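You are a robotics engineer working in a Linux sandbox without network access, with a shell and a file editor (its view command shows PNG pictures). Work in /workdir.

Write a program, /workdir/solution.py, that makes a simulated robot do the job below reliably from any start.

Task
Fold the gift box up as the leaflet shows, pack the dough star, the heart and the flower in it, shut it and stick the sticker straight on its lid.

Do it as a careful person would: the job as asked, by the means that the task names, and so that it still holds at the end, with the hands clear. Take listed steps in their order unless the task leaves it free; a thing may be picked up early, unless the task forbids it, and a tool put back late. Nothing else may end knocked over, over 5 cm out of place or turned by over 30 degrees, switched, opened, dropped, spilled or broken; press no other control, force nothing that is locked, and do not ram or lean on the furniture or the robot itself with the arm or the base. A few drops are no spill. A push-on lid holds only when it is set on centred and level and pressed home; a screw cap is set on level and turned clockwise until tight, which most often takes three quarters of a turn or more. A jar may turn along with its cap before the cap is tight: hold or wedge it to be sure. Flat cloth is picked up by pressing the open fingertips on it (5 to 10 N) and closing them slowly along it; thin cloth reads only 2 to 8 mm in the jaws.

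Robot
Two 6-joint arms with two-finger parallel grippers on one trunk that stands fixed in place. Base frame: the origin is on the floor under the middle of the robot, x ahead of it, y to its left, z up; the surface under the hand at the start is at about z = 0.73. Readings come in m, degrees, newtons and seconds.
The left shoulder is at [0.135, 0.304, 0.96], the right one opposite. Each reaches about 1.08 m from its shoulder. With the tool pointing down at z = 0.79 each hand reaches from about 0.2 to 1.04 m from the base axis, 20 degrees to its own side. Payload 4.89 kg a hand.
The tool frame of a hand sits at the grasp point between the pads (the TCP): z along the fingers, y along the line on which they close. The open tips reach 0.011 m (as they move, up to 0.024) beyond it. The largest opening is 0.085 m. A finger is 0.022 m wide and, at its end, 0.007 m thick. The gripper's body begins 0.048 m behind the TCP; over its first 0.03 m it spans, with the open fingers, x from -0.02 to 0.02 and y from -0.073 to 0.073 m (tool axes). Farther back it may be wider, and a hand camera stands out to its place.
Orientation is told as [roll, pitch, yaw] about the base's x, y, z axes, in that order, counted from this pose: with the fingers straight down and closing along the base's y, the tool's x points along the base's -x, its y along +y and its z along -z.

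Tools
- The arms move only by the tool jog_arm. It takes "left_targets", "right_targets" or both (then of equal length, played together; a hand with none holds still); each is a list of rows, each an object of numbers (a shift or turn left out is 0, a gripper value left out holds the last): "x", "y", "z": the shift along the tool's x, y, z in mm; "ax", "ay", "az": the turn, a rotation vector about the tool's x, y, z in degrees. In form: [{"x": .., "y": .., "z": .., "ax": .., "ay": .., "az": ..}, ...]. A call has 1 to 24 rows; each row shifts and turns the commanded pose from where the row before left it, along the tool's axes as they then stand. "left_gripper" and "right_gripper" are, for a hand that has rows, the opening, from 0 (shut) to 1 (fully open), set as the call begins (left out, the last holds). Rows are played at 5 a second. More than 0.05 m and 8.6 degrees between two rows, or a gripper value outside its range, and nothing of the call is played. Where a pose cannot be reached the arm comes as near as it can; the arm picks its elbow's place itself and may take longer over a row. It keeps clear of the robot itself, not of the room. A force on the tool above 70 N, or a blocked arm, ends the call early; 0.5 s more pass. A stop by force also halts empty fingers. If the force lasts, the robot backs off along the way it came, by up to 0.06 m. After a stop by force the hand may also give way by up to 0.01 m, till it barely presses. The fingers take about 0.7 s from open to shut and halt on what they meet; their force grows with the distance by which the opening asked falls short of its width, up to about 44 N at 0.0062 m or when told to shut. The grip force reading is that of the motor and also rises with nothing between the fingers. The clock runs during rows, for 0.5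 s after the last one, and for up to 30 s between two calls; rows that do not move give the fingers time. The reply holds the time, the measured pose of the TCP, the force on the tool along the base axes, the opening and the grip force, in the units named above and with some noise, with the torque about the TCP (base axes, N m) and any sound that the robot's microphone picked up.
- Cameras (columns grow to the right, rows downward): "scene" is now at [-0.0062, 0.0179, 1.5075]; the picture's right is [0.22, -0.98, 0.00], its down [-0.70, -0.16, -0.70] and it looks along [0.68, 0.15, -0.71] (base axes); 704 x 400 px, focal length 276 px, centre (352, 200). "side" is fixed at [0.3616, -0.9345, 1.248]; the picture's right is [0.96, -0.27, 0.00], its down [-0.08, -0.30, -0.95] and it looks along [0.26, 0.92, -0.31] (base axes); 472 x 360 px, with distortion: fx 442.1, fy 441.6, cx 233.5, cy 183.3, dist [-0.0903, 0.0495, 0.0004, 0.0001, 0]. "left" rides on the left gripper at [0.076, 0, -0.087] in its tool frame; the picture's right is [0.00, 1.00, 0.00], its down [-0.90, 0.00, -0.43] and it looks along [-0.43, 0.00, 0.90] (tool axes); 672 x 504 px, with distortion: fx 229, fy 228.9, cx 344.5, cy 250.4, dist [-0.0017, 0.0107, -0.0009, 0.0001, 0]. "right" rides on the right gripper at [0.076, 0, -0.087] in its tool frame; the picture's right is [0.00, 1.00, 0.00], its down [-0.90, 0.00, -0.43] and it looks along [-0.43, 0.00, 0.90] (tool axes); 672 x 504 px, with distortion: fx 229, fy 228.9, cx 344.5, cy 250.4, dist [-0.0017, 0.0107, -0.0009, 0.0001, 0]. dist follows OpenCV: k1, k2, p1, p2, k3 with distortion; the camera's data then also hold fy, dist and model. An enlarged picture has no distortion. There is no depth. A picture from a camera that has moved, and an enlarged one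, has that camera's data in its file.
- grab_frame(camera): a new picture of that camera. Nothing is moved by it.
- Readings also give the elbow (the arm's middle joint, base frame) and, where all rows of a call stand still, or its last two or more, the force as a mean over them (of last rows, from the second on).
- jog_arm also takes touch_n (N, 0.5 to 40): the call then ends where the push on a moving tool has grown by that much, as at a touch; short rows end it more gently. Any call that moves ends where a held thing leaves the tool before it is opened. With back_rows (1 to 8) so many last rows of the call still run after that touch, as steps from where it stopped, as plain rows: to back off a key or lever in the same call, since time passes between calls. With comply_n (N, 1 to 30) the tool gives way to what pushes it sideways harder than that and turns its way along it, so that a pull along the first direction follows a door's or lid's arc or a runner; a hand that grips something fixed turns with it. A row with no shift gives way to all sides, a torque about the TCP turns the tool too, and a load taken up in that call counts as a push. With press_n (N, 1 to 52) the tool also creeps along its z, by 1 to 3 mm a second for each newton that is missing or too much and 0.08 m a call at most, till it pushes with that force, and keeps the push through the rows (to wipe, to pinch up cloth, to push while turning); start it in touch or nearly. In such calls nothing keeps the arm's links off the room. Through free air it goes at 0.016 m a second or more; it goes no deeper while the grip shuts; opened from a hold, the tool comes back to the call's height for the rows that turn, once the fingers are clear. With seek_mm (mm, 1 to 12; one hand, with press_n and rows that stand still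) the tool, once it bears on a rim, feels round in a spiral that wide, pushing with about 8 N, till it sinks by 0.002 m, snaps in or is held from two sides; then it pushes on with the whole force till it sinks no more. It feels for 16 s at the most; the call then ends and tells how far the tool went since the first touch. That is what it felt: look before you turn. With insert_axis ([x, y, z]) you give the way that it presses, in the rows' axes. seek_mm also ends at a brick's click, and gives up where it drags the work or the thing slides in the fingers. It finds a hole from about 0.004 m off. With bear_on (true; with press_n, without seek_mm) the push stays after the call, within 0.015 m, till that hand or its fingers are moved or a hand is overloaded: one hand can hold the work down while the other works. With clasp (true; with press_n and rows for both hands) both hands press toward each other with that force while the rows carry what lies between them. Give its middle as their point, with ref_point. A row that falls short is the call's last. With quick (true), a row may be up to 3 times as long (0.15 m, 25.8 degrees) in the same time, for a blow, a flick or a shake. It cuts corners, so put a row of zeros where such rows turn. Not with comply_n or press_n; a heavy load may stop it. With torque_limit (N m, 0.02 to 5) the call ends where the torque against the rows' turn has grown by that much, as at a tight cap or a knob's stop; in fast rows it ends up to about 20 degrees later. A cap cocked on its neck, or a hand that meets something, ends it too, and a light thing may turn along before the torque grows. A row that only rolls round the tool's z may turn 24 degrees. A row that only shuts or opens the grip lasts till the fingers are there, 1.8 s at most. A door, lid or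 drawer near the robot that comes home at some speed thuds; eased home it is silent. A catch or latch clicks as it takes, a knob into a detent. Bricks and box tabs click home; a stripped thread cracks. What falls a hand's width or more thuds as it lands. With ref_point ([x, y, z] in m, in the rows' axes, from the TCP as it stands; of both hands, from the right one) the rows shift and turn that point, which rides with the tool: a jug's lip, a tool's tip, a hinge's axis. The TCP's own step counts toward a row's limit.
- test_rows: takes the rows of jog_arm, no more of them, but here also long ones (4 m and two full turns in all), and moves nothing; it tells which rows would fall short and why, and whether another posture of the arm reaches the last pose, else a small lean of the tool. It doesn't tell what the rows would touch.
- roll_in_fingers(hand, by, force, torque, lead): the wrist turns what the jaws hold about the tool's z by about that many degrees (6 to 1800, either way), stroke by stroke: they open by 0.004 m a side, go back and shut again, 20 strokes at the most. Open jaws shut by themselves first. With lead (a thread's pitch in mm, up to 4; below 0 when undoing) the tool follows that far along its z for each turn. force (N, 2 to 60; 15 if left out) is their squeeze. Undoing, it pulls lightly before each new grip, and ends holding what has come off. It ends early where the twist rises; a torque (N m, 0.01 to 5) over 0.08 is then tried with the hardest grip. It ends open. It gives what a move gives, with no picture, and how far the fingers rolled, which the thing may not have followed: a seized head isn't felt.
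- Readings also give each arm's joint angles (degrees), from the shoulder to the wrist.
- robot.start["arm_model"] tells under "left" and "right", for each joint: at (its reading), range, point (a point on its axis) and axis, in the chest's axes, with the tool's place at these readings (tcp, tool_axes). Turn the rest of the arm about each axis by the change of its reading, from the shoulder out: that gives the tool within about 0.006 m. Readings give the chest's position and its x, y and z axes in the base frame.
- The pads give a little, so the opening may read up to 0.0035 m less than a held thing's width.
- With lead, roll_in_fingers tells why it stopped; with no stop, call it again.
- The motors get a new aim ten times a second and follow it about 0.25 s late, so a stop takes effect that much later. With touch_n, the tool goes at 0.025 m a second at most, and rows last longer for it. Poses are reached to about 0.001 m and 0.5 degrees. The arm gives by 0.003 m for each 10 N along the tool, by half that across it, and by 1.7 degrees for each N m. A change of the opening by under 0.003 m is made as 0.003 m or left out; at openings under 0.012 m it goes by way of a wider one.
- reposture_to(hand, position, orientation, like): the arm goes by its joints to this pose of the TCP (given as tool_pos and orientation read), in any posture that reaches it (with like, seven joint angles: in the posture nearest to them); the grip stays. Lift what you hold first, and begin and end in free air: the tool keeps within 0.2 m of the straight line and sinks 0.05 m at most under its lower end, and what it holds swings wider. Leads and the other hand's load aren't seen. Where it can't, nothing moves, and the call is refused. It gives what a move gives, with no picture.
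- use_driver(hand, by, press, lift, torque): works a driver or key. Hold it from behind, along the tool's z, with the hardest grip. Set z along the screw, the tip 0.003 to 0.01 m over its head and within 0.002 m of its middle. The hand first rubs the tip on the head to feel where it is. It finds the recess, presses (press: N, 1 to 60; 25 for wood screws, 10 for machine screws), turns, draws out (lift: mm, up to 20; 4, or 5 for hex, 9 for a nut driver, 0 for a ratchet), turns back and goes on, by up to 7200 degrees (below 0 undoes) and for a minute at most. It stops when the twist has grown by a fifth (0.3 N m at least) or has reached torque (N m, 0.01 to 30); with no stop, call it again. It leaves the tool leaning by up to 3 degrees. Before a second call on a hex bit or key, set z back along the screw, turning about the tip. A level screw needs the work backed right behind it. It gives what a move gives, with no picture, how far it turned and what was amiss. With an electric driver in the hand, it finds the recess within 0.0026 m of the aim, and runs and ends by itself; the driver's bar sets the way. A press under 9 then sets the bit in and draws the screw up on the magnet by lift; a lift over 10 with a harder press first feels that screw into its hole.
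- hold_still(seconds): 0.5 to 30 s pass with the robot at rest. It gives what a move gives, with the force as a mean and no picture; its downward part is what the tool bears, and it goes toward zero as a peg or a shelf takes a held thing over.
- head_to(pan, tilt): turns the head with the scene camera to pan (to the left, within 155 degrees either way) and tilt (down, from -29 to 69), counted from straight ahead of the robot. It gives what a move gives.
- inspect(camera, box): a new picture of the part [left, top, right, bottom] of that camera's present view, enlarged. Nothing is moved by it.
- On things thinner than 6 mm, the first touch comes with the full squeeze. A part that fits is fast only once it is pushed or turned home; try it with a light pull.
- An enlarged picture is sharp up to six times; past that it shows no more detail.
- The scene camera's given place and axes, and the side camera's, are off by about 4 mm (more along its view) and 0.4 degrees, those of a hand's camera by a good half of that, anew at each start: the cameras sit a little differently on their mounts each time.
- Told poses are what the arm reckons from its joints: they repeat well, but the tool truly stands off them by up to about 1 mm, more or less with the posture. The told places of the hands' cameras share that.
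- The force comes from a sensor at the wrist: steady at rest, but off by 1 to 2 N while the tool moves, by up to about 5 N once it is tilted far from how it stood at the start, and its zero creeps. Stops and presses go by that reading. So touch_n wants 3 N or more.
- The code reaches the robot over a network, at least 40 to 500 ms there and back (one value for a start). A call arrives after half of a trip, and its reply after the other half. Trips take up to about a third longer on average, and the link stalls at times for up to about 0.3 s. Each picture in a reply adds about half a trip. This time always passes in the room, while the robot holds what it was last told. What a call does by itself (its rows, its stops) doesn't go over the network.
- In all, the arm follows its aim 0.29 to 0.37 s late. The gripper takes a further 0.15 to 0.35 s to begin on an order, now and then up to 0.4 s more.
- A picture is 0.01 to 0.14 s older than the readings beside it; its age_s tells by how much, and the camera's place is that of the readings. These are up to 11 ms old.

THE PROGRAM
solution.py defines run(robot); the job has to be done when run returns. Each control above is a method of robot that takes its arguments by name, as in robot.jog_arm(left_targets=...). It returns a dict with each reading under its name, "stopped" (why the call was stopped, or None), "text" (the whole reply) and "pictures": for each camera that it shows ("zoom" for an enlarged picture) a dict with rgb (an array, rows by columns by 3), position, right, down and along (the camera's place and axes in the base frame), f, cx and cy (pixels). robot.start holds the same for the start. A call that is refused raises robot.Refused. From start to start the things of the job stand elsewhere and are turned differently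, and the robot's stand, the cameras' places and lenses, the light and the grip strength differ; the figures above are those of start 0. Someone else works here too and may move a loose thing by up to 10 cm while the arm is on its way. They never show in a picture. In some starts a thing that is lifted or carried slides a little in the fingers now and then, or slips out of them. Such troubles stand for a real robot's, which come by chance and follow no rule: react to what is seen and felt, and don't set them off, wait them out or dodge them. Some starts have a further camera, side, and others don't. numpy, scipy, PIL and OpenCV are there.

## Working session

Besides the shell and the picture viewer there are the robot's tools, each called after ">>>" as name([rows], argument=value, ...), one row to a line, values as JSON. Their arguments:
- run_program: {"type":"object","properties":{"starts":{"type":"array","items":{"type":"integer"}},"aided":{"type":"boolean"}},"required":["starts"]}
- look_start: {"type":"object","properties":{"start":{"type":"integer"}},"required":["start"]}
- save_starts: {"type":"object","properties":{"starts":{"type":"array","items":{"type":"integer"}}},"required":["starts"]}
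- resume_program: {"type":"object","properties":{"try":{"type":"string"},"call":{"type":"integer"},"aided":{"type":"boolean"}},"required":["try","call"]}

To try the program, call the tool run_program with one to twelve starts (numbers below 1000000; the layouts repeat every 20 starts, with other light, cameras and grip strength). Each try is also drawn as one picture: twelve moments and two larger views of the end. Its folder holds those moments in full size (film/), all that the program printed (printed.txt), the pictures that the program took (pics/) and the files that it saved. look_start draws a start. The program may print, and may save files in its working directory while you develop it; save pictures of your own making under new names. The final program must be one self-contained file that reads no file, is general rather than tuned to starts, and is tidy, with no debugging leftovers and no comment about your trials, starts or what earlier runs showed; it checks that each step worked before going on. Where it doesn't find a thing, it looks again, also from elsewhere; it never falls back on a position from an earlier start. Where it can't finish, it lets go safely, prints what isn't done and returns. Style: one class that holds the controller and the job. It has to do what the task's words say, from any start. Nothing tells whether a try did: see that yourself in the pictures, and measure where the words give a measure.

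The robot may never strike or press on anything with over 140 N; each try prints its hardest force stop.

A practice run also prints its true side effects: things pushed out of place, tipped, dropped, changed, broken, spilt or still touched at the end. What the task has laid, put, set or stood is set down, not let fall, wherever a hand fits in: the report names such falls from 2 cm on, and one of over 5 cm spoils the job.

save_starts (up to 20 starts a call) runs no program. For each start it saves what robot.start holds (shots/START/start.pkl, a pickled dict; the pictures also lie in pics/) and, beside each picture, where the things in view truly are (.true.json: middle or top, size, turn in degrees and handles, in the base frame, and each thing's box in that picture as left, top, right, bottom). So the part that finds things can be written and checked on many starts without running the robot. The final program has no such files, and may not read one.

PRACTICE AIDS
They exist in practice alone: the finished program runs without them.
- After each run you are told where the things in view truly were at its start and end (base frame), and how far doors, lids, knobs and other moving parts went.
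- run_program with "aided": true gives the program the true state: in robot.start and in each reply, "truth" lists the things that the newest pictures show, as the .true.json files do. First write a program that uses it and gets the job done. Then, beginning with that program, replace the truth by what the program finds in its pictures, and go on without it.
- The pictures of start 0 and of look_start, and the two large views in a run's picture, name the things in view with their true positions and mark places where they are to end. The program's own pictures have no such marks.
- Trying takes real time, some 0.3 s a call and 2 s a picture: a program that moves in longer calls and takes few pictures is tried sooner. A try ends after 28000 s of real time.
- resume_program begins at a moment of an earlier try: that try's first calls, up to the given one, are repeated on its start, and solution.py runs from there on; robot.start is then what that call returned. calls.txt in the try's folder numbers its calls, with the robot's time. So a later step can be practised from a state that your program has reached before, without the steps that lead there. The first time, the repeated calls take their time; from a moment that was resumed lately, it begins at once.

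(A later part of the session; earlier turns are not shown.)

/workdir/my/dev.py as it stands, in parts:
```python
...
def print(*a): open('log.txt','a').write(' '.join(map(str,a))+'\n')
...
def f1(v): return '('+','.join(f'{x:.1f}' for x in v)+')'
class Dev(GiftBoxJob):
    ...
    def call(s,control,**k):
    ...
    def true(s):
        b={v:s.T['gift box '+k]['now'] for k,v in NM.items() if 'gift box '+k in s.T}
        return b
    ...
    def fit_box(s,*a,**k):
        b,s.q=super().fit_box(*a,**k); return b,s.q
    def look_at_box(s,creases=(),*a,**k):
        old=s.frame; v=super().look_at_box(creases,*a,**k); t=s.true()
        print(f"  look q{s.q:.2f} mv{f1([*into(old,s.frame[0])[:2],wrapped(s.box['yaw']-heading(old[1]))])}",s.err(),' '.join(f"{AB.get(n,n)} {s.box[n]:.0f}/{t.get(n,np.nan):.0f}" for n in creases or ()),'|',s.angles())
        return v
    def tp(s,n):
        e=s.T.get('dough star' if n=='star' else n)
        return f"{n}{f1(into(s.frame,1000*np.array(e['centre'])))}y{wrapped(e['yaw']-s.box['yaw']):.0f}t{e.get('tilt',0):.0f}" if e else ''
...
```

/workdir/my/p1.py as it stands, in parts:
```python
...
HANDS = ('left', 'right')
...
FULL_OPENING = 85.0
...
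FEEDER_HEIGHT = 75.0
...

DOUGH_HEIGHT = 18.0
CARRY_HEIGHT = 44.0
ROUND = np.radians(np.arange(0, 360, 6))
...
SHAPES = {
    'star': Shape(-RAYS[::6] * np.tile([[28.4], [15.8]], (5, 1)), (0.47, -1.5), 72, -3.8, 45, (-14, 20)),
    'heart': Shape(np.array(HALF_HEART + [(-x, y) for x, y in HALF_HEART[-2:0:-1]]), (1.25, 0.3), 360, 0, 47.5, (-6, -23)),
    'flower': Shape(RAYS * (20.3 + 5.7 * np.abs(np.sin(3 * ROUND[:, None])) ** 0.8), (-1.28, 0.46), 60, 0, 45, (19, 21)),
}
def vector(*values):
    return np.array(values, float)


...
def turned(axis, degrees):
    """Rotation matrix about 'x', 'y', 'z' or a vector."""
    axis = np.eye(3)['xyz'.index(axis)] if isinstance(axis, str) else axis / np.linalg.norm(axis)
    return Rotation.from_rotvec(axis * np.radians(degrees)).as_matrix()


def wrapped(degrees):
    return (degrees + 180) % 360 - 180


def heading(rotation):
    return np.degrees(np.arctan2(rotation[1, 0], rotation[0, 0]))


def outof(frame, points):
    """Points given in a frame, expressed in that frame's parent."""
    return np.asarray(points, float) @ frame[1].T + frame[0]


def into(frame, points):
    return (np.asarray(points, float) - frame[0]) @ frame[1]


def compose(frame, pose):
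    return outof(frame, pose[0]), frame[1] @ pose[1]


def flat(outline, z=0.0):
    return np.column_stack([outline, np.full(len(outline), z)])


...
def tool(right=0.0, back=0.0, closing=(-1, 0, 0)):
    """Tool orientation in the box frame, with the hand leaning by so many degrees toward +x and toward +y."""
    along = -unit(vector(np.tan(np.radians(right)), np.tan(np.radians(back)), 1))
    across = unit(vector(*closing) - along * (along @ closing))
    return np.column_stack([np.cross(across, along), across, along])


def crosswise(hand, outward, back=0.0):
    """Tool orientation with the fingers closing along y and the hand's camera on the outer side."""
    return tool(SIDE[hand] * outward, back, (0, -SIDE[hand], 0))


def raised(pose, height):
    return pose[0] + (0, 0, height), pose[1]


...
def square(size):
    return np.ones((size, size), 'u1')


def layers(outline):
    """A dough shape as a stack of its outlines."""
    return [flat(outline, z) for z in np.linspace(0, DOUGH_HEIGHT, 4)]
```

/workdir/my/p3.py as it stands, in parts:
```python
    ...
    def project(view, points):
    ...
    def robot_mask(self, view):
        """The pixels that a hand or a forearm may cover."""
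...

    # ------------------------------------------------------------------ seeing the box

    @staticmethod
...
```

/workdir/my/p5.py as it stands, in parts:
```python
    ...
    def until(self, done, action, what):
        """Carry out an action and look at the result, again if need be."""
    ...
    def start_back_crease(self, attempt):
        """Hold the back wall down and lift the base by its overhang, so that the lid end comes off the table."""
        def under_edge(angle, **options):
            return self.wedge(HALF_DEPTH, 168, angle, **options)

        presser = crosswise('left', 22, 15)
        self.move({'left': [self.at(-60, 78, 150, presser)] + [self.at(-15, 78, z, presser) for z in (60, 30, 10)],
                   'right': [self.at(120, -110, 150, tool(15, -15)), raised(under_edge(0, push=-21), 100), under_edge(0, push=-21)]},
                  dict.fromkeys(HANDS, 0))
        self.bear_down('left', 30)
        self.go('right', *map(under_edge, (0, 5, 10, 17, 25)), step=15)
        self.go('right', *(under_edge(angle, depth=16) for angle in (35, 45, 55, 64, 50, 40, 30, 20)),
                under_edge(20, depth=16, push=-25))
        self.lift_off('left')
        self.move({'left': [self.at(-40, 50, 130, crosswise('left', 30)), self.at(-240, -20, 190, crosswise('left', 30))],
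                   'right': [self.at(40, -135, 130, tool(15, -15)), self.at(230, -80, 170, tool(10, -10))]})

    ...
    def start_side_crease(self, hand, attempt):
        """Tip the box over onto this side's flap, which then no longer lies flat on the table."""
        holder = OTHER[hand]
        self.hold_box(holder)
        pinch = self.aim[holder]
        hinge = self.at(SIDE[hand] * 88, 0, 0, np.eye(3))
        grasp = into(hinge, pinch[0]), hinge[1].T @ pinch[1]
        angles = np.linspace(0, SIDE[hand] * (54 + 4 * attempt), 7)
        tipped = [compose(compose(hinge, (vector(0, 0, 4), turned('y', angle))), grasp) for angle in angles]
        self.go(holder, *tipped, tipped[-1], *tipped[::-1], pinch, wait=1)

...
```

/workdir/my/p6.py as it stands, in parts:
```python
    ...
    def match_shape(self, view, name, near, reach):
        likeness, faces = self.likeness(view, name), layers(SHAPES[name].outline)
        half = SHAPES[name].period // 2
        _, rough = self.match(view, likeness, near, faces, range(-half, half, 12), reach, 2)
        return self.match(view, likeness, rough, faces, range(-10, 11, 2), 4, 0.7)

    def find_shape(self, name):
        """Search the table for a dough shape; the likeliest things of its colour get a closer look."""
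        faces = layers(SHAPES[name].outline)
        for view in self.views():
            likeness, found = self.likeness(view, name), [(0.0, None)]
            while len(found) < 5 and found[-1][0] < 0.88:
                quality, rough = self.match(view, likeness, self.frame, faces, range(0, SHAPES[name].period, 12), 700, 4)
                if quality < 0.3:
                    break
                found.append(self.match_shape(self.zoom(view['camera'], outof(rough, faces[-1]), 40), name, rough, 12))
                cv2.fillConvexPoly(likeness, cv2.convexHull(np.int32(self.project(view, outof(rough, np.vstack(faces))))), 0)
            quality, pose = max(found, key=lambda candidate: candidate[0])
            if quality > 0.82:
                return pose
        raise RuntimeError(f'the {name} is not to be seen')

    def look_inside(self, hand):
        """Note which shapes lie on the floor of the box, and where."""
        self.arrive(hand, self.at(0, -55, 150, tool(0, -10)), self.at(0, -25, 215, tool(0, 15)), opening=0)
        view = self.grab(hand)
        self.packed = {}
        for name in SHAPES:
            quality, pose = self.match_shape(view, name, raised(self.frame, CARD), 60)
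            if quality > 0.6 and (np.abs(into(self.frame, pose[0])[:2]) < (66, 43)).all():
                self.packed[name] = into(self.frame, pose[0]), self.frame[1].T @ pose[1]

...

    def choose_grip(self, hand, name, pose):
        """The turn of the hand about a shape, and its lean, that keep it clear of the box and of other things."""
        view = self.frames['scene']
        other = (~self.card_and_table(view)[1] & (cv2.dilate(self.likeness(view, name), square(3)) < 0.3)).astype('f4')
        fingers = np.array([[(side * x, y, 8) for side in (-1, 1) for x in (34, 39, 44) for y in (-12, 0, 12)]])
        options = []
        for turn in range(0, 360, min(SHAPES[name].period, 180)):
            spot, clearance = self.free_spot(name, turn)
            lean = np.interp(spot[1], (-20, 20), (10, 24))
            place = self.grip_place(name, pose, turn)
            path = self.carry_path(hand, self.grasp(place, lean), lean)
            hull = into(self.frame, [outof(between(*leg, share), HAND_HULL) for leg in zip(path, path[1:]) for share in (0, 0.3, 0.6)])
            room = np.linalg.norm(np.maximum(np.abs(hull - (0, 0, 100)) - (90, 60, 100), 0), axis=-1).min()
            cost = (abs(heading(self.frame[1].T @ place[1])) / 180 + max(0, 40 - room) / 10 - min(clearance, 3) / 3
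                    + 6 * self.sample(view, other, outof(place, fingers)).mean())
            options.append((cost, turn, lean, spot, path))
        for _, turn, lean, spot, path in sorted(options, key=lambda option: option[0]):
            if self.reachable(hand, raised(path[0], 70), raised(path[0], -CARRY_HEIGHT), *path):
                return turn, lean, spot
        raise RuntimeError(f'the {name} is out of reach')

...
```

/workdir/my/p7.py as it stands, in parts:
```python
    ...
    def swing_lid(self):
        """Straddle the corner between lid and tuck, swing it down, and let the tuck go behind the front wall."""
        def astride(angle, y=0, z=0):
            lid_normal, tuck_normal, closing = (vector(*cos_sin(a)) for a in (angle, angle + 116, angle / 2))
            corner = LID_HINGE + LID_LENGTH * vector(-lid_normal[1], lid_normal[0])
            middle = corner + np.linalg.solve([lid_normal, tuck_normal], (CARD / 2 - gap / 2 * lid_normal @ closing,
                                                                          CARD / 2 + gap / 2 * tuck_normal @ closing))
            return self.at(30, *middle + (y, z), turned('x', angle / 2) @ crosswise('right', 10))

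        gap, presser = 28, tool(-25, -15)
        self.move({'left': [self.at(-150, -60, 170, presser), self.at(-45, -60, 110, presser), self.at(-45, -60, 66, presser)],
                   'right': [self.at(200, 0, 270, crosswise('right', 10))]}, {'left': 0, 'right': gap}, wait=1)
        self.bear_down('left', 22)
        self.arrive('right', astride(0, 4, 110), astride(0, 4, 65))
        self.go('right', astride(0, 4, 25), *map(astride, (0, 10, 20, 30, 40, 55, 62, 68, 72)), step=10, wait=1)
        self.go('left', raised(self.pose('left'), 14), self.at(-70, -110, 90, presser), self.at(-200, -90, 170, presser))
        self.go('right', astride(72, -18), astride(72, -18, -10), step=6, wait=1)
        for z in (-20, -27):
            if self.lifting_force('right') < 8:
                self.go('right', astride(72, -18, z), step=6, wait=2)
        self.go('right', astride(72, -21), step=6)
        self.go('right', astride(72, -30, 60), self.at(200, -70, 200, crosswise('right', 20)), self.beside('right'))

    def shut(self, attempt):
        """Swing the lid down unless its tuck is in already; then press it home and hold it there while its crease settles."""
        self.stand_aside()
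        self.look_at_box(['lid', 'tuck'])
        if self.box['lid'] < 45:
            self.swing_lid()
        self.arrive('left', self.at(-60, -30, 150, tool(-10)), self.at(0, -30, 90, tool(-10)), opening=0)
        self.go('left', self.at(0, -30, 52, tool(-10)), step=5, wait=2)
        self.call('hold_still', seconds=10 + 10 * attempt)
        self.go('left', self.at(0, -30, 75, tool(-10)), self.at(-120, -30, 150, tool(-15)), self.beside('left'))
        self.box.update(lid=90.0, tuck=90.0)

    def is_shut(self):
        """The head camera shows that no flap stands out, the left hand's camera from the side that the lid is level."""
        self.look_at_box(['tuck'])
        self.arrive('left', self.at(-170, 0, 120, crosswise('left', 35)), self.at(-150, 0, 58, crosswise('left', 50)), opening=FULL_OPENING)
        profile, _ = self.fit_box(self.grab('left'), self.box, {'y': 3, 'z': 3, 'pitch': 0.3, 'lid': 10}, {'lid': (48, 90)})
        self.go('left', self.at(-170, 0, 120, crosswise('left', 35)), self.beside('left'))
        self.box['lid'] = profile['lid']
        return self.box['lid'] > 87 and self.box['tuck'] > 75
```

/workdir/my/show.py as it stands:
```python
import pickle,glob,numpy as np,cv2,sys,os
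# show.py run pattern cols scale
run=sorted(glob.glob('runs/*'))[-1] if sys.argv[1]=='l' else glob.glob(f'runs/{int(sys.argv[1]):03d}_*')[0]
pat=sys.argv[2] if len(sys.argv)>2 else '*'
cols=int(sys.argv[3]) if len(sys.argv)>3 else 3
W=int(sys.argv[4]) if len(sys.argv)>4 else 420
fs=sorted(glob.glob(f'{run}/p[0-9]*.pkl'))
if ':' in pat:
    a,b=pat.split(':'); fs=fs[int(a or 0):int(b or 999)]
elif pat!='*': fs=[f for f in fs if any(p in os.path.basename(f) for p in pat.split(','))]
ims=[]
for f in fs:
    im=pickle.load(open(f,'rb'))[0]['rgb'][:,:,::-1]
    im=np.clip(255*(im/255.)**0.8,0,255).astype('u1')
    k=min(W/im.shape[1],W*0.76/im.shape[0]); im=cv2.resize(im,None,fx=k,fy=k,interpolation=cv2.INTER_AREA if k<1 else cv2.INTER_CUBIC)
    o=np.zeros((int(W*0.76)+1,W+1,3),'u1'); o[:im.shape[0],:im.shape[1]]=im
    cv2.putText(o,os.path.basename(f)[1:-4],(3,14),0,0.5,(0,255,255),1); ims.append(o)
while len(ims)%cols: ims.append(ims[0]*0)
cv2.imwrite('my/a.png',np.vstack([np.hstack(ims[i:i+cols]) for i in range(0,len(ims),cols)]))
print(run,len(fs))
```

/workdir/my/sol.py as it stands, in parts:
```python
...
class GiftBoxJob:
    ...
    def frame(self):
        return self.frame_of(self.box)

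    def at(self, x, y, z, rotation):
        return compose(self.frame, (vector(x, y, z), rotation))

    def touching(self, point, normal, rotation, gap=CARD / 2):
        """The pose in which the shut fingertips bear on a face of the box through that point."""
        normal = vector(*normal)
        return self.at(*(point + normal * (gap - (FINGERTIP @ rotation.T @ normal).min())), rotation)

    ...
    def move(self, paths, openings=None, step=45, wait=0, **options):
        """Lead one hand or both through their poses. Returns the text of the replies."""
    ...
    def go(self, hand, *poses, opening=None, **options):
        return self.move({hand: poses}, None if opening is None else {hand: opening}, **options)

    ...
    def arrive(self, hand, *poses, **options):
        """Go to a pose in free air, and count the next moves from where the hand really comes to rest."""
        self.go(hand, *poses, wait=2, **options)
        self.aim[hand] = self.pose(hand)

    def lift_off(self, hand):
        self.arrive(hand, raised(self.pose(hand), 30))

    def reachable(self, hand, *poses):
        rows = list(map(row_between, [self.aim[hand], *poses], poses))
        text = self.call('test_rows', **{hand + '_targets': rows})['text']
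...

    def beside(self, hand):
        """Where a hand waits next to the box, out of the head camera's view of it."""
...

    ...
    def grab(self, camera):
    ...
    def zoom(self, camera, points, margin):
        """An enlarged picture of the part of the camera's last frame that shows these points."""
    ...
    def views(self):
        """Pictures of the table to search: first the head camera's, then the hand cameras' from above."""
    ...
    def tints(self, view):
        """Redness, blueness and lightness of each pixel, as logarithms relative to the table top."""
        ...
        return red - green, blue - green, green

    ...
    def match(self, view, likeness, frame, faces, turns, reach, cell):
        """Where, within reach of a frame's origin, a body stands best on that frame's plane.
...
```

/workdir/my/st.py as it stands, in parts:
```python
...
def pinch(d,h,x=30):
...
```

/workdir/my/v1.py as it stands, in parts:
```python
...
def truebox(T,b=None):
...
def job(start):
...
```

```bash
cd /workdir; my/l | cut -c1-200; python my/show.py l shut,extra 3 440
```

```text
== 048_start10
[16] pack the flower #203 t=448 
  scene flower q0.93 (-265.2,284.8,0.0)y-4 true flower(-264.9,282.8,9.0)y24t0
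  look q0.83 mv(0.0,-0.0,0.0) err(-1.2,-0.3,0.1)  | 
  grip (0, np.float64(24.0), array([19, 21]))
  left flower q0.91 (-264.6,285.0,0.0)y-6 true flower(-264.9,282.8,9.0)y24t0
  left flower q0.92 (-264.6,285.0,0.0)y-6 true flower(-264.9,282.8,9.0)y24t0
  force 1.6 o46.0
  force 2.3 o46.0
  look q0.83 mv(0.0,-0.0,0.0) err(-1.2,-0.2,0.1)  | 
  left star q0.81 (-45.3,23.4,3.0)y-14 true star(-43.9,20.4,12.0)y-140t0
  left heart q0.87 (-6.0,-22.6,3.0)y178 true heart(-6.5,-19.1,12.0)y178t0
  left flower q0.84 (20.5,22.5,3.0)y2 true flower(20.1,21.4,12.0)y31t0
[17] shut the box #223 t=479 err(-1.2,-0.2,0.1)
   #224 stand_aside:275 L(-542.9,-152.6,299.7) F(-0.4,0.2,0.0) o0.0 R(617.0,-170.3,300.1) F(-0.7,-0.5,-0.1) o0.0 
  look q0.86 mv(0.2,0.0,-0.0) err(-1.4,-0.3,0.1) lid -0/-1 tuck 59/61 | 
   #226 swing_lid:1106 L(-46.6,-59.7,63.9) F(-1.3,-0.5,-1.3) o0.0 R(199.6,-2.0,270.9) F(-0.4,0.3,-0.4) o28.1 
   #227 bear_down:252 L(-46.2,-58.3,56.0) F(-1.7,-2.2,23.5) o0.0 
   #228 swing_lid:1109 R(29.2,45.9,220.9) F(-0.6,0.5,-0.4) o28.1 
   #229 swing_lid:1110 R(29.7,-34.4,77.7) F(-1.0,-5.8,3.2) o29.3 lid=72 tuck=112
   #230 swing_lid:1111 L(-199.0,-89.7,161.2) F(-2.1,-0.3,-1.2) o0.0 back=91
   #231 swing_lid:1112 R(29.8,-51.3,68.5) F(-0.3,-1.0,6.2) o28.1 lid=77 tuck=100
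   #232 swing_lid:1115 R(29.4,-51.7,61.4) F(-1.2,-4.2,11.6) o31.2 lid=82
   #233 swing_lid:1116 R(29.7,-53.7,73.3) F(-0.5,-0.3,-1.3) o37.4 stopped in row 4 (right hand): the held thing left the tool; the commanded pose is now the measured one tuck=97
   #234 swing_lid:1116 R(29.9,-55.1,75.1) F(-0.4,-0.9,-1.3) o28.1 
   #235 swing_lid:1117 R(260.2,-39.8,190.0) F(-1.1,-0.1,-0.5) o28.1 
   #236 shut:1125 L(0.2,-29.7,77.7) F(-1.1,0.2,0.4) o0.0 
   #237 shut:1126 L(0.1,-30.5,54.6) F(-1.4,-1.8,5.0) o0.0 lid=92 tuck=88
   #239 shut:1128 L(-260.8,-40.5,189.7) F(-0.4,-0.2,0.0) o0.0 
  look q0.79 mv(2.4,-3.5,-2.1) err(-0.8,0.2,0.2) tuck -13/88 | 
   #241 is_shut:1134 L(-150.0,-0.1,58.3) F(-2.4,-1.8,0.1) o85.0 
   #243 is_shut:1136 L(-260.2,-39.7,189.5) F(-0.7,0.4,-0.7) o85.0 
  shut? False 89.9666415606338 -13.18054751848418 0.38251642444626877 91.5
   #244 stand_aside:275 L(-539.6,-169.7,299.6) F(-0.2,0.2,-0.1) o0.0 R(620.8,-144.9,300.1) F(-1.2,-0.4,-0.3) o0.0 
  look q0.80 mv(0.4,-0.0,-0.0) err(-1.2,0.2,0.3) lid 76/92 tuck -8/88 | 
   #246 shut:1125 L(0.3,-28.7,90.3) F(-0.9,-0.3,0.2) o0.0 
   #247 shut:1126 L(-0.6,-30.4,54.3) F(-0.8,-1.4,5.2) o0.0 
   #249 shut:1128 L(-260.9,-40.4,190.1) F(-1.1,-0.0,-0.3) o0.0 
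  look q0.82 mv(-0.2,0.3,-0.0) err(-1.1,0.9,0.3) tuck 120/88 | 
   #251 is_shut:1134 L(-150.8,-0.9,58.1) F(-3.1,-1.0,0.1) o84.6 
   #253 is_shut:1136 L(-260.0,-39.5,190.1) F(-1.2,0.4,-0.3) o84.6 
  shut? True 90.9997471732874 119.94963557321257 0.6386429148058828 91.5
[18] extra #253 t=580 err(-1.1,0.9,0.3)
{'name': 'sticker', 'centre': [0.738, -0.282, 0.805], 'size': [0.084, 0.046, 0.0], 'yaw': -83.0, 'tilt': 0, 'foot_top_z': [0.805, 0.806]}
end #260 t=589 err(-1.1,0.9,0.3)
runs/048_start10 6
```

View /workdir/my/a.png

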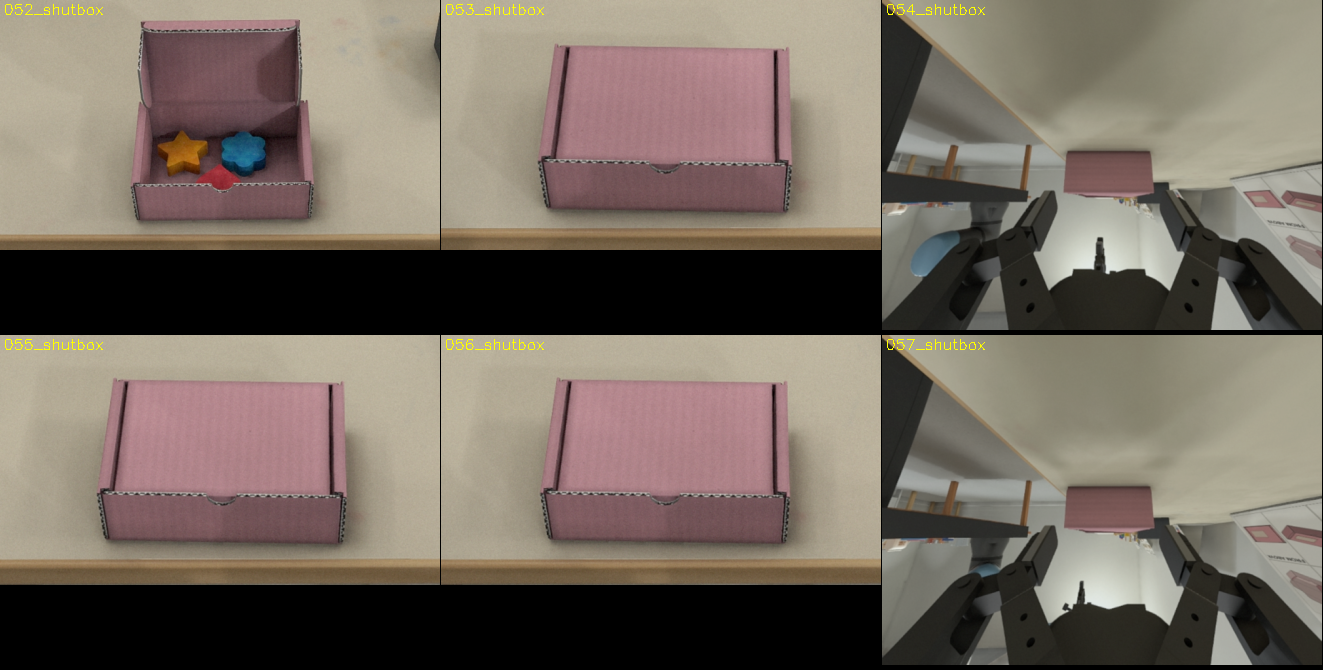

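```bash
cd /workdir; python my/show.py l extr 2 620
```

```text
runs/048_start10 4
```

View /workdir/my/a.png

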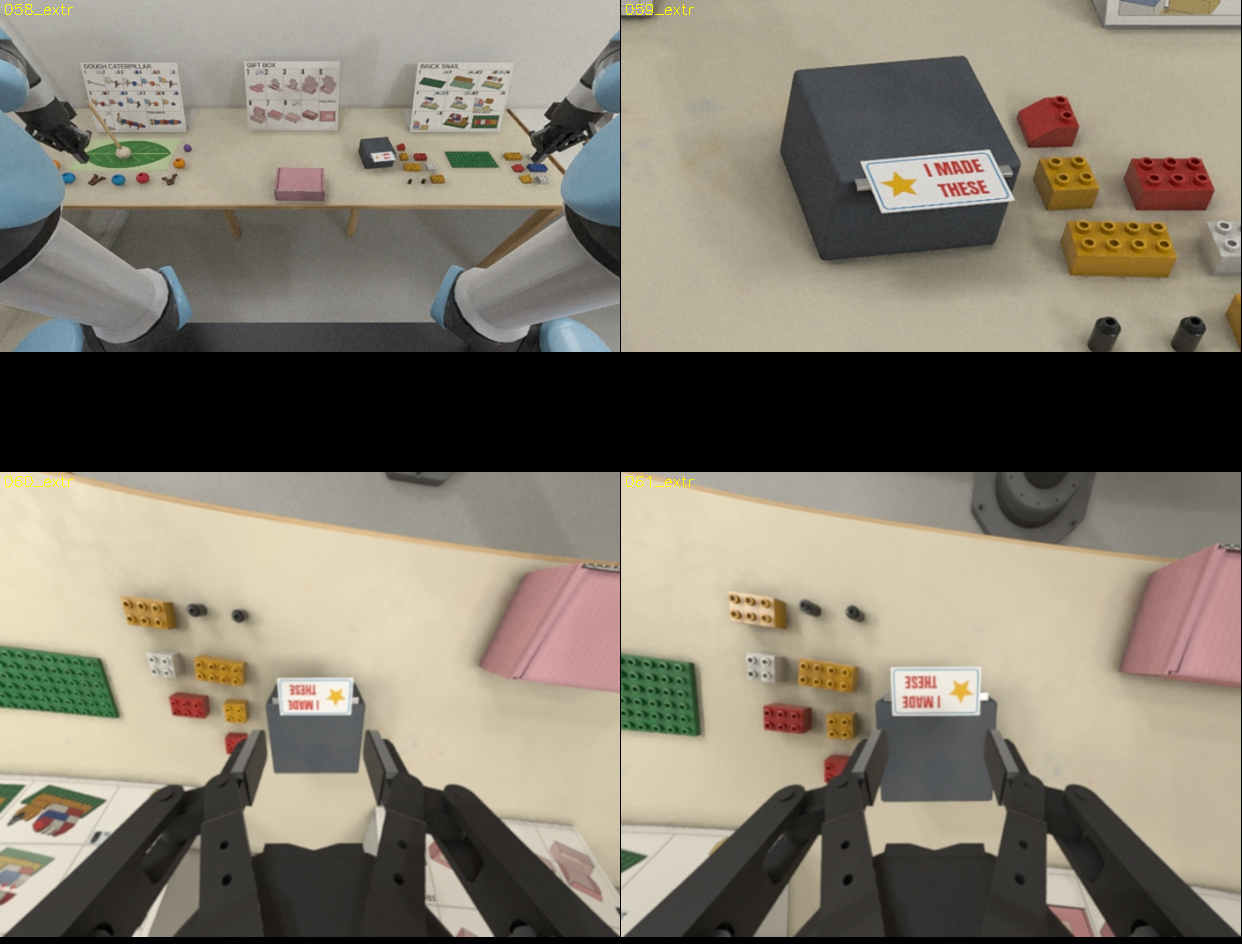

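```bash
cd /workdir; python - <<'E'
s=open('my/p1.py').read()
s=s.replace('''def flat(outline''','''def relative(frame, pose):
    return into(frame, pose[0]), frame[1].T @ pose[1]


def flat(outline''')
s=s.replace('''DOUGH_HEIGHT = 18.0
''','''STICKER = [(-42, -23), (42, -23), (42, 23), (-42, 23)]
STICKER_SPOT = (18, 2, 57)      # on the shut lid, as the leaflet shows it

DOUGH_HEIGHT = 18.0
''')
open('my/p1.py','w').write(s)
s=open('my/p5.py').read()
s=s.replace("grasp = into(hinge, pinch[0]), hinge[1].T @ pinch[1]","grasp = relative(hinge, pinch)")
open('my/p5.py','w').write(s)
s=open('my/p6.py').read()
s=s.replace("into(self.frame, pose[0]), self.frame[1].T @ pose[1]","relative(self.frame, pose)")
open('my/p6.py','w').write(s)
s=open('my/p7.py').read()
s=s.replace("""        self.go('left', raised(self.pose('left'), 14), self.at(-70, -110, 90, presser), self.at(-200, -90, 170, presser))
""","""        self.lift_off('left')
        self.go('left', self.at(-200, -80, 170, presser))
""")
i=s.index("    def shut(self")
s=s[:i]+'''    def shut(self, attempt):
        """Swing the lid down unless its tuck is in already; then press it home and hold it there while its crease settles."""
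        self.look_at_box()
        if self.box['lid'] < 70:
            self.swing_lid()
        self.arrive('left', self.at(-60, -30, 150, tool(-10)), self.at(0, -30, 90, tool(-10)), opening=0)
        self.go('left', self.at(0, -30, 51, tool(-10)), step=5, wait=2)
        self.call('hold_still', seconds=10 + 10 * attempt)
        self.go('left', self.at(0, -30, 75, tool(-10)), self.at(-120, -30, 150, tool(-15)), self.beside('left'))
        self.box.update(lid=90.0, tuck=90.0)

    def is_shut(self):
        """Only a view from the side shows whether the lid is level; it is so only with the tuck and the wings inside."""
        self.look_at_box()
        over = self.at(-170, 0, 120, crosswise('left', 35))
        self.arrive('left', over, self.at(-150, 0, 58, crosswise('left', 50)), opening=FULL_OPENING)
        profile, _ = self.fit_box(self.grab('left'), self.box, {'y': 3, 'z': 3, 'pitch': 0.3, 'lid': 10}, {'lid': (0, 90)})
        self.go('left', over, self.beside('left'))
        self.box['lid'] = profile['lid']
        return self.box['lid'] > 87

    # ------------------------------------------------------------------ the sticker

    def match_sticker(self, view, near, reach, turn):
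        """Look for the white sticker against something darker, in the plane of a pose and within a reach and a turn of it."""
        red, _, light = self.tints(view)
        brush = square(int(3 * view['f'] / np.linalg.norm(near[0] - view['pose'][0])) * 2 + 1)
        white = cv2.morphologyEx(np.minimum(np.exp(light + np.maximum(red - 0.45, 0)), 1), cv2.MORPH_CLOSE, brush)
        _, rough = self.match(view, white, near, [flat(STICKER)], range(-turn, turn + 1, 5), reach, 2)
        return self.match(view, white, rough, [flat(STICKER)], np.arange(-5, 5.1, 0.5), 4, 0.8)

    def find_sticker(self):
        for view in self.views():
            _, rough = self.match_sticker(view, raised(self.frame, FEEDER_HEIGHT), 550, 60)
            quality, pose = self.match_sticker(self.zoom(view['camera'], outof(rough, flat(STICKER)), 40), rough, 15, 10)
            if quality > 0.65:
                return pose
        raise RuntimeError('the sticker is not to be seen on its feeder')

    def peel_sticker(self):
        """Pinch the edge that overhangs the feeder and lift the sticker off. Returns the hand's pose in the sticker's frame."""
        def near_edge(y, z):
            return compose(sticker, (vector(0, y, z), turned('x', lean) @ crosswise('right', outward)))

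        sticker = self.find_sticker()
        for lean, outward in ((50, 0), (50, 15), (45, 15), (40, 15), (40, 30)):
            if self.reachable('right', near_edge(-70, 100), near_edge(-55, 0), near_edge(-9, 0), near_edge(-20, 90)):
                break
        else:
            raise RuntimeError('the sticker is out of reach')
        self.arrive('right', compose(sticker, (vector(0, -10, 90), tool(0, -12))), opening=60)
        quality, sticker = self.match_sticker(self.grab('right'), sticker, 20, 10)
        if quality < 0.65:
            raise RuntimeError('the sticker is no longer where it was')
        self.arrive('right', near_edge(-70, 100), near_edge(-50, 0), opening=36)
        self.go('right', near_edge(-9, 0), step=15, wait=1)
        self.go('right', near_edge(-9, 0), opening=0, wait=6)
        self.go('right', near_edge(-9, 8), near_edge(-12, 20), near_edge(-15, 35), near_edge(-20, 60), step=5)
        self.go('right', near_edge(-20, 90))
        return vector(0, -11, 0), turned('x', 90) @ crosswise('right', outward)

    def lay_sticker(self, hold):
        """Measure how the sticker sits in the fingers, lay its far edge on the lid, pin it there and let go of the near edge."""
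        def sticker(y, z):
            slope = turned('x', -40)
            return self.at(*(vector(0, y, z) + STICKER_SPOT + 11 * slope[:, 1]), slope)

        def holding(y, z):
            return compose(sticker(y, z), hold)

        def pin(x, z):
            return self.touching(vector(x, 12, z) + STICKER_SPOT, (0, 0, 1), tool(-25, 10), 0)

        self.look_at_box()
        self.move({'left': [self.at(-75, 25, 200, crosswise('left', 0))], 'right': [holding(-3, 110), holding(-3, 40)]},
                  {'left': FULL_OPENING}, wait=2)
        self.aim = {hand: self.pose(hand) for hand in HANDS}
        quality, seen = self.match_sticker(self.grab('left'), sticker(-3, 40), 15, 20)
        if quality < 0.5:
            raise RuntimeError('the sticker is not in the fingers')
        hold = relative(seen, self.pose('right'))
        self.arrive('left', pin(-80, 60), opening=0)
        self.go('right', holding(-3, 30), holding(-3, 22), holding(-6, 16), holding(-8.5, 10), holding(-9.5, 7), step=3, wait=1)
        self.go('left', pin(0, 30), pin(0, 6))
        self.go('left', pin(0, -3), step=3, wait=2)
        self.go('right', holding(-9.5, 10), opening=8.5, wait=4)
        self.go('right', holding(-40, 10), step=3)
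        self.go('right', holding(-60, 50), self.at(200, -70, 200, crosswise('right', 15)), self.beside('right'))
        self.go('left', pin(0, 25))

    def press_sticker(self):
        """Dab the whole sticker down with the flat ends of the left fingers."""
        def finger(x, y, z):
            return self.at(*vector(x, y, z) + STICKER_SPOT, crosswise('left', 0))

        self.arrive('left', finger(0, 0, 30))
        for x, y in ((-10, 12), (10, 12), (10, -13), (-10, -13), (-31, -13), (-31, 12), (31, 12), (31, -13)):
            self.go('left', finger(x, y, 14), finger(x, y, 3), *[finger(x, y, -3.5)] * 4, finger(x, y, 14), step=12)
        self.go('left', finger(-60, -20, 90), self.beside('left'))

    def stick(self, attempt):
        self.lay_sticker(self.peel_sticker())
        self.press_sticker()

    def is_stuck(self):
        """Whether the sticker lies on the lid; if it does but is askew, nothing can be done about it."""
        view = self.look_at_box()
        quality, pose = self.match_sticker(view, self.at(*STICKER_SPOT, np.eye(3)), 25, 30)
        if quality > 0.6 and abs(heading(relative(self.frame, pose)[1])) > 4:
            print('Not done: the sticker is on the lid, but not straight.')
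        return quality > 0.6
'''
open('my/p7.py','w').write(s)
s=open('my/dev.py').read()
s=s.replace("    def choose_grip(",'''    def match_sticker(s,v,near,*a):
        q,p=super().match_sticker(v,near,*a); e=s.T.get('sticker',{})
        print(f"  {v['camera']} sticker q{q:.2f} {f1(into(s.frame,p[0]))}y{heading(s.frame[1].T@p[1]):.1f} rel{f1(into(near,p[0])[:2])} true",s.tp('sticker'),e.get('foot_top_z'))
        return q,p
    def is_shut(s):
        r=super().is_shut(); print(f"  shut? {r} lid {s.box['lid']:.1f} q{s.q:.2f} true",s.true().get('lid')); return r
    def choose_grip(''')
open('my/dev.py','w').write(s)
E
cat >> my/p8.py <<'E'
        yield 'stick the sticker', lambda: self.until(self.is_stuck, self.stick, 'sticking')
E
cat > my/v9.py <<'E'
exec(open('/workdir/my/v1.py').read())
for s in range(20):
    j=job(s); j.box=truebox(j.T); j.box['yaw']=-90; v=j.grab('scene'); e=j.T['sticker']; t=time.time()
    q,p=j.match_sticker(v,raised(j.frame,75),550,60); d=p[0]-1000*np.array(e['centre'])
    print(s,'q%.2f (%.0f,%.0f,%.0f) %.1fs'%(q,d[0],d[1],wrapped(heading(p[1])-e['yaw']),time.time()-t),end=' | ')
E
python my/v9.py; my/mk from=48:17 v=18
```

```text
0 q0.71 (-8,-4,4) 0.2s | 1 q0.71 (-624,-134,27) 0.1s | 2 q0.64 (44,138,31) 0.1s | 3 q0.57 (11,-14,18) 0.1s | 4 q0.69 (11,-6,1) 0.1s | 5 q0.74 (5,0,2) 0.1s | 6 q0.63 (72,774,-7) 0.1s | 7 q0.69 (-8,9,9) 0.1s | 8 q0.63 (148,773,37) 0.1s | 9 q0.59 (-639,-179,36) 0.1s | 10 q0.67 (15,-2,-7) 0.1s | 11 q0.72 (6,1,0) 0.1s | 12 q0.66 (222,-28,-31) 0.1s | 13 q0.72 (6,-1,1) 0.1s | 14 q0.70 (8,-4,2) 0.1s | 15 q0.64 (13,654,-38) 0.1s | 16 q0.70 (4,6,-4) 0.1s | 17 q0.74 (-1,-3,2) 0.1s | 18 q0.69 (-477,-72,-10) 0.1s | 19 q0.52 (-627,876,-33) 0.1s | resume 048_start10 call 223
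```

```bash
cd /workdir; python - <<'E'
s=open('my/p1.py').read()
s=s.replace('''def layers(outline):
    """A dough shape as a stack of its outlines."""
    return [flat(outline, z) for z in np.linspace(0, DOUGH_HEIGHT, 4)]''','''def layers(outline, height):
    """An upright body as a stack of its outlines."""
    return [flat(outline, z) for z in np.arange(0, height + 1, 6)]''')
s=s.replace("STICKER = [","FEEDER = [(-60, -59), (60, -59), (60, 59), (-60, 59)]\nSTICKER = [")
open('my/p1.py','w').write(s)
s=open('my/p6.py').read()
a=s.index("    def find_shape"); b=s.index("    def look_inside")
s=s[:a]+'''    def find_shape(self, name):
        shape = SHAPES[name]
        return self.search(name, lambda view: self.likeness(view, name), layers(shape.outline, DOUGH_HEIGHT), range(0, shape.period, 12),
                           lambda view, near: self.match_shape(view, name, near, 12), 0.82)

'''+s[b:]
s=s.replace("layers(SHAPES[name].outline)","layers(SHAPES[name].outline, DOUGH_HEIGHT)")
open('my/p6.py','w').write(s)
s=open('my/p3.py').read()
s=s.replace('''    # ------------------------------------------------------------------ seeing the box
''','''    def search(self, name, likeness_in, faces, turns, closer_look, least):
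        """Search the table for a body; the likeliest places get a closer look, which has to reach the least quality."""
        for view in self.views():
            likeness, found = likeness_in(view) * (self.robot_mask(view) == 0), [(0.0, None)]
            while len(found) < 6 and found[-1][0] < least + 0.06:
                quality, rough = self.match(view, likeness, self.frame, faces, turns, 700, 4)
                if quality < 0.25:
                    break
                corners = outof(rough, np.vstack(faces))
                found.append(closer_look(self.zoom(view['camera'], corners, 40), rough))
                cv2.fillConvexPoly(likeness, cv2.convexHull(np.int32(self.project(view, corners))), 0)
            quality, pose = max(found, key=lambda candidate: candidate[0])
            if quality > least:
                return pose
        raise RuntimeError(f'the {name} is not to be seen')

    # ------------------------------------------------------------------ seeing the box
''')
open('my/p3.py','w').write(s)
s=open('my/p7.py').read()
a=s.index("    def find_sticker"); b=s.index("    def peel_sticker")
s=s[:a]+'''    def find_sticker(self):
        def on_feeder(view, feeder):
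            return self.match_sticker(view, (feeder[0] + (-55, 0, FEEDER_HEIGHT), self.frame[1]), 50, 60)

        return self.search('sticker', self.darkness, layers(FEEDER, FEEDER_HEIGHT), range(0, 90, 15), on_feeder, 0.66)

'''+s[b:]
open('my/p7.py','w').write(s)
E
cat > my/v9.py <<'E'
exec(open('/workdir/my/v1.py').read())
for s in range(20):
    j=job(s); j.box=truebox(j.T); j.box['yaw']=-90; v=j.grab('scene'); e=j.T['sticker']; t=time.time()
    j.views=lambda:[v]; j.zoom=lambda *a:v; o=[]; ms=j.match_sticker
    def m(*a):
        q,p=ms(*a); o.append('%.2f'%q); return q,p
    j.match_sticker=m
    try: p=j.find_sticker(); d=p[0]-1000*np.array(e['centre']); o.append('(%.0f,%.0f,%.0f)'%(d[0],d[1],wrapped(heading(p[1])-e['yaw'])))
    except RuntimeError: o.append('MISS')
    print(s,*o,end=' | ')
E
python my/v9.py; my/mk from=48:17 v=18
```

```text
0 0.71 0.16 0.48 0.18 0.24 (-8,-4,4) | 1 0.24 0.28 0.30 0.71 (-1,5,2) | 2 0.47 0.25 0.24 0.21 0.24 MISS | 3 0.26 0.29 0.25 0.58 0.19 MISS | 4 0.69 0.21 0.12 0.26 0.50 (11,-6,1) | 5 0.21 0.72 0.37 0.14 0.25 (5,-1,2) | 6 0.21 0.23 0.20 0.00 0.26 MISS | 7 0.69 0.00 0.18 0.15 0.00 (-8,9,9) | 8 0.59 0.46 MISS | 9 0.20 0.26 0.20 0.26 0.22 MISS | 10 0.00 0.00 0.00 0.00 0.67 (15,-2,-7) | 11 0.50 0.15 0.18 0.23 0.14 MISS | 12 0.31 0.23 0.24 0.27 0.63 MISS | 13 0.23 0.70 0.00 (6,-2,1) | 14 0.22 0.70 0.23 0.19 0.25 (8,-3,4) | 15 0.62 0.21 0.26 0.26 0.31 MISS | 16 0.68 0.18 0.27 0.26 0.20 (4,5,-4) | 17 0.72 0.18 0.59 (-1,-3,2) | 18 0.71 0.25 0.32 0.00 0.69 (3,0,-0) | 19 0.56 0.45 0.11 0.49 0.25 MISS | resume 048_start10 call 223
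```

>>> resume_program(try="048_start10", call=223, aided=true)

```text
start 10: the program ran to its end; ended at 610 s after 53 calls; force stops 0; side effects: none; picture: runs/049_start10/film.png
truly, at the start (base frame, m): gift box middle [0.664, 0.054, 0.731], turned -107.0 degrees; dough star middle [0.834, 0.434, 0.739], turned 124.0 degrees; gift box inside top [0.668, 0.053, 0.733], turned -107.0 degrees; heart middle [0.78, 0.271, 0.739], turned 62.0 degrees; flower middle [0.92, 0.309, 0.739], turned -65.0 degrees; sticker middle [0.738, -0.282, 0.805], turned -83.0 degrees; gift box right inner wall middle [0.611, -0.115, 0.731], turned to 0.0 degrees (shut 90.0, open 0.0); gift box right wall top middle [0.62, -0.086, 0.731], turned to 0.0 degrees (shut 90.0, open 0.0); gift box right outer wall middle [0.629, -0.057, 0.731], turned to -0.0 degrees (shut 90.0, open 0.0); gift box right front ear middle [0.552, -0.026, 0.731], turned to -0.0 degrees (shut 90.0, open 0.0); gift box right back ear middle [0.71, -0.076, 0.731], turned to 0.0 degrees (shut 90.0, open 0.0); dough bead middle [0.76, 0.535, 0.748], turned 90.0 degrees; leg piece middle [0.679, 0.549, 0.735], turned 25.0 degrees; gift box front wall middle [0.584, 0.079, 0.731], turned to 0.0 degrees (shut 90.0, open 0.0); gift box right lid wing middle [0.795, -0.089, 0.731], turned to 0.0 degrees (shut 90.0, open 0.0); gift box back wall middle [0.744, 0.029, 0.731], turned to -0.0 degrees (shut 90.0, open 0.0)
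truly, at the end (base frame, m): gift box middle [0.638, 0.039, 0.731], turned -91.0 degrees; heart middle [0.618, 0.044, 0.742], turned 87.0 degrees; flower middle [0.659, 0.016, 0.742], turned -60.0 degrees; sticker middle [0.638, 0.019, 0.786], turned -90.0 degrees; gift box left wall top middle [0.639, 0.124, 0.787], turned to 81.1 degrees (shut 90.0, open 0.0); gift box right wall top middle [0.636, -0.047, 0.787], turned to 82.3 degrees (shut 90.0, open 0.0); gift box left outer wall middle [0.639, 0.127, 0.759], turned to 89.6 degrees (shut 90.0, open 0.0); gift box left front ear middle [0.607, 0.124, 0.758], turned to 89.5 degrees (shut 90.0, open 0.0); gift box right outer wall middle [0.636, -0.05, 0.759], turned to 89.5 degrees (shut 90.0, open 0.0); gift box right front ear middle [0.604, -0.046, 0.758], turned to 89.5 degrees (shut 90.0, open 0.0); gift box left inner wall middle [0.639, 0.12, 0.761], turned to 98.0 degrees (shut 90.0, open 0.0); gift box left lid wing middle [0.639, 0.116, 0.764], turned to 88.9 degrees (shut 90.0, open 0.0); gift box right inner wall middle [0.636, -0.043, 0.76], turned to 96.9 degrees (shut 90.0, open 0.0); gift box right lid wing middle [0.637, -0.039, 0.764], turned to 89.1 degrees (shut 90.0, open 0.0); black round brick middle [0.667, -0.386, 0.742], turned -92.0 degrees; sticker feeder middle [0.797, -0.274, 0.767], turned -83.0 degrees
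truly, parts that move: gift box right inner wall turns from 90 (shut) to 0 (open) degrees: 0 at the start, 0 to 97.3 on the way, 96.9 at the end; gift box right wall top turns from 90 (shut) to 0 (open) degrees: 0 at the start, 0 to 82.3 on the way, 82.3 at the end; gift box right outer wall turns from 90 (shut) to 0 (open) degrees: -0 at the start, -0 to 89.6 on the way, 89.5 at the end; gift box right front ear turns from 90 (shut) to 0 (open) degrees: -0 at the start, -0 to 89.5 on the way, 89.5 at the end; gift box right back ear turns from 90 (shut) to 0 (open) degrees: 0 at the start, 0 to 0 on the way, 0 at the end; gift box front wall turns from 90 (shut) to 0 (open) degrees: 0 at the start, 0 to 91.4 on the way, 89.5 at the end; gift box right lid wing turns from 90 (shut) to 0 (open) degrees: 0 at the start, 0 to 89.2 on the way, 89.1 at the end; gift box back wall turns from 90 (shut) to 0 (open) degrees: -0 at the start, -0 to 91.2 on the way, 90.9 at the end
```

```bash
cd /workdir; my/l | cut -c1-200; python my/show.py l stic 3 440
```

```text
== 049_start10
[17] shut the box #223 t=479 
  look q0.83 mv(0.1,0.0,-0.0) err(-1.3,-0.3,0.1)  | 
   #233 swing_lid:1130 R(30.6,-54.7,71.3) F(-0.5,-0.7,-1.0) o26.9 stopped in row 4 (right hand): the held thing left the tool; the commanded pose is now the measured one 
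  look q0.82 mv(1.9,-4.3,-1.8) err(-1.3,1.0,-0.0)  | back=91 lid=92 tuck=88
  shut? True lid 91.0 q0.64 true 91.5
[18] stick the sticker #243 t=534 err(-1.3,1.0,-0.0)
   #244 stand_aside:283 L(-538.9,-166.0,300.6) F(-0.1,-0.0,-0.7) o0.0 R(620.4,-146.6,299.2) F(-0.5,-0.9,-0.1) o0.0 
  scene sticker q0.79 (319.7,107.1,75.0)y7.5 rel(-5.2,-17.9) true sticker(318.0,106.4,75.0)y8t0 [0.805, 0.806]
  test every row is in reach
   #248 peel_sticker:1181 R(320.9,97.1,165.1) F(-0.4,-0.2,-0.4) o60.5 
  right sticker q0.73 (321.3,110.5,75.0)y7.5 rel(2.0,3.2) true sticker(318.0,106.4,75.0)y8t0 [0.805, 0.806]
   #250 peel_sticker:1185 R(328.8,61.8,75.0) F(-0.3,-0.8,-1.2) o36.3 
   #251 peel_sticker:1186 R(321.5,101.8,75.2) F(-0.6,-1.3,-0.9) o36.3 
   #252 peel_sticker:1187 R(321.4,101.7,75.1) F(-0.7,-1.6,-1.3) o0.4 
   #253 peel_sticker:1188 R(322.9,90.7,135.2) F(-0.7,-1.4,-1.5) o0.4 
   #254 peel_sticker:1189 R(322.8,90.5,165.7) F(0.2,-1.1,-2.0) o0.4 
  look q0.82 mv(0.4,-0.1,-0.0) err(-1.7,1.1,0.0)  | 
   #256 lay_sticker:1205 L(-75.2,25.2,199.4) F(-0.7,-0.0,-0.2) o85.0 R(17.8,-1.3,97.0) F(-0.6,-1.4,-1.5) o0.4 
  left sticker q0.58 (15.2,5.6,91.5)y-0.0 rel(-2.8,-2.4) true sticker(15.3,4.4,90.0)y0t42 [0.804, 0.836]
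   #258 lay_sticker:1212 L(-62.7,14.2,121.9) F(-1.4,-0.7,1.0) o0.0 
   #259 lay_sticker:1213 R(20.7,-6.3,62.4) F(-0.5,-1.7,-1.1) o0.4 
   #260 lay_sticker:1214 L(17.9,13.3,67.6) F(-1.3,-0.8,0.8) o0.0 
   #261 lay_sticker:1215 L(18.2,13.3,59.7) F(-1.8,-1.6,4.8) o0.0 
   #262 lay_sticker:1216 R(20.7,-6.2,65.3) F(-0.7,-0.9,-1.5) o8.2 
   #263 lay_sticker:1217 R(21.2,-36.2,65.0) F(-0.6,-0.6,-1.4) o8.2 
   #264 lay_sticker:1218 R(259.5,-40.2,190.6) F(-0.9,-0.2,0.0) o8.2 
   #265 lay_sticker:1219 L(18.3,14.0,86.9) F(-1.5,-0.2,1.0) o0.0 
   #266 press_sticker:1226 L(18.0,2.0,86.8) F(-0.6,0.3,0.2) o0.0 
   #267 press_sticker:1228 L(8.0,14.0,70.8) F(-1.0,-0.4,-0.3) o0.0 
   #268 press_sticker:1228 L(28.4,13.4,70.8) F(-0.8,-0.4,0.2) o0.0 
   #269 press_sticker:1228 L(28.4,-11.4,71.3) F(-1.1,-0.1,-0.4) o0.0 
   #270 press_sticker:1228 L(7.8,-11.5,71.3) F(-1.1,-0.3,-0.6) o0.0 
   #271 press_sticker:1228 L(-13.0,-11.4,70.9) F(-0.7,0.4,-0.2) o0.0 
   #272 press_sticker:1228 L(-13.0,13.5,71.3) F(-0.2,0.6,-0.7) o0.0 
   #273 press_sticker:1228 L(48.5,13.6,71.5) F(-0.7,0.1,-0.8) o0.0 
   #274 press_sticker:1228 L(48.8,-11.5,71.3) F(-0.8,-0.0,-0.4) o0.0 
   #275 press_sticker:1229 L(-260.6,-39.4,189.5) F(-1.1,-0.1,-0.2) o0.0 
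  look q0.82 mv(-0.1,0.0,-0.0) err(-1.6,1.0,0.0)  | 
  scene sticker q0.68 (19.2,-1.2,57.0)y0.0 rel(1.2,-3.2) true sticker(18.4,1.4,56.0)y1t2 [0.785, 0.787]
end #276 t=610 err(-1.6,1.0,0.0)
runs/049_start10 6
```

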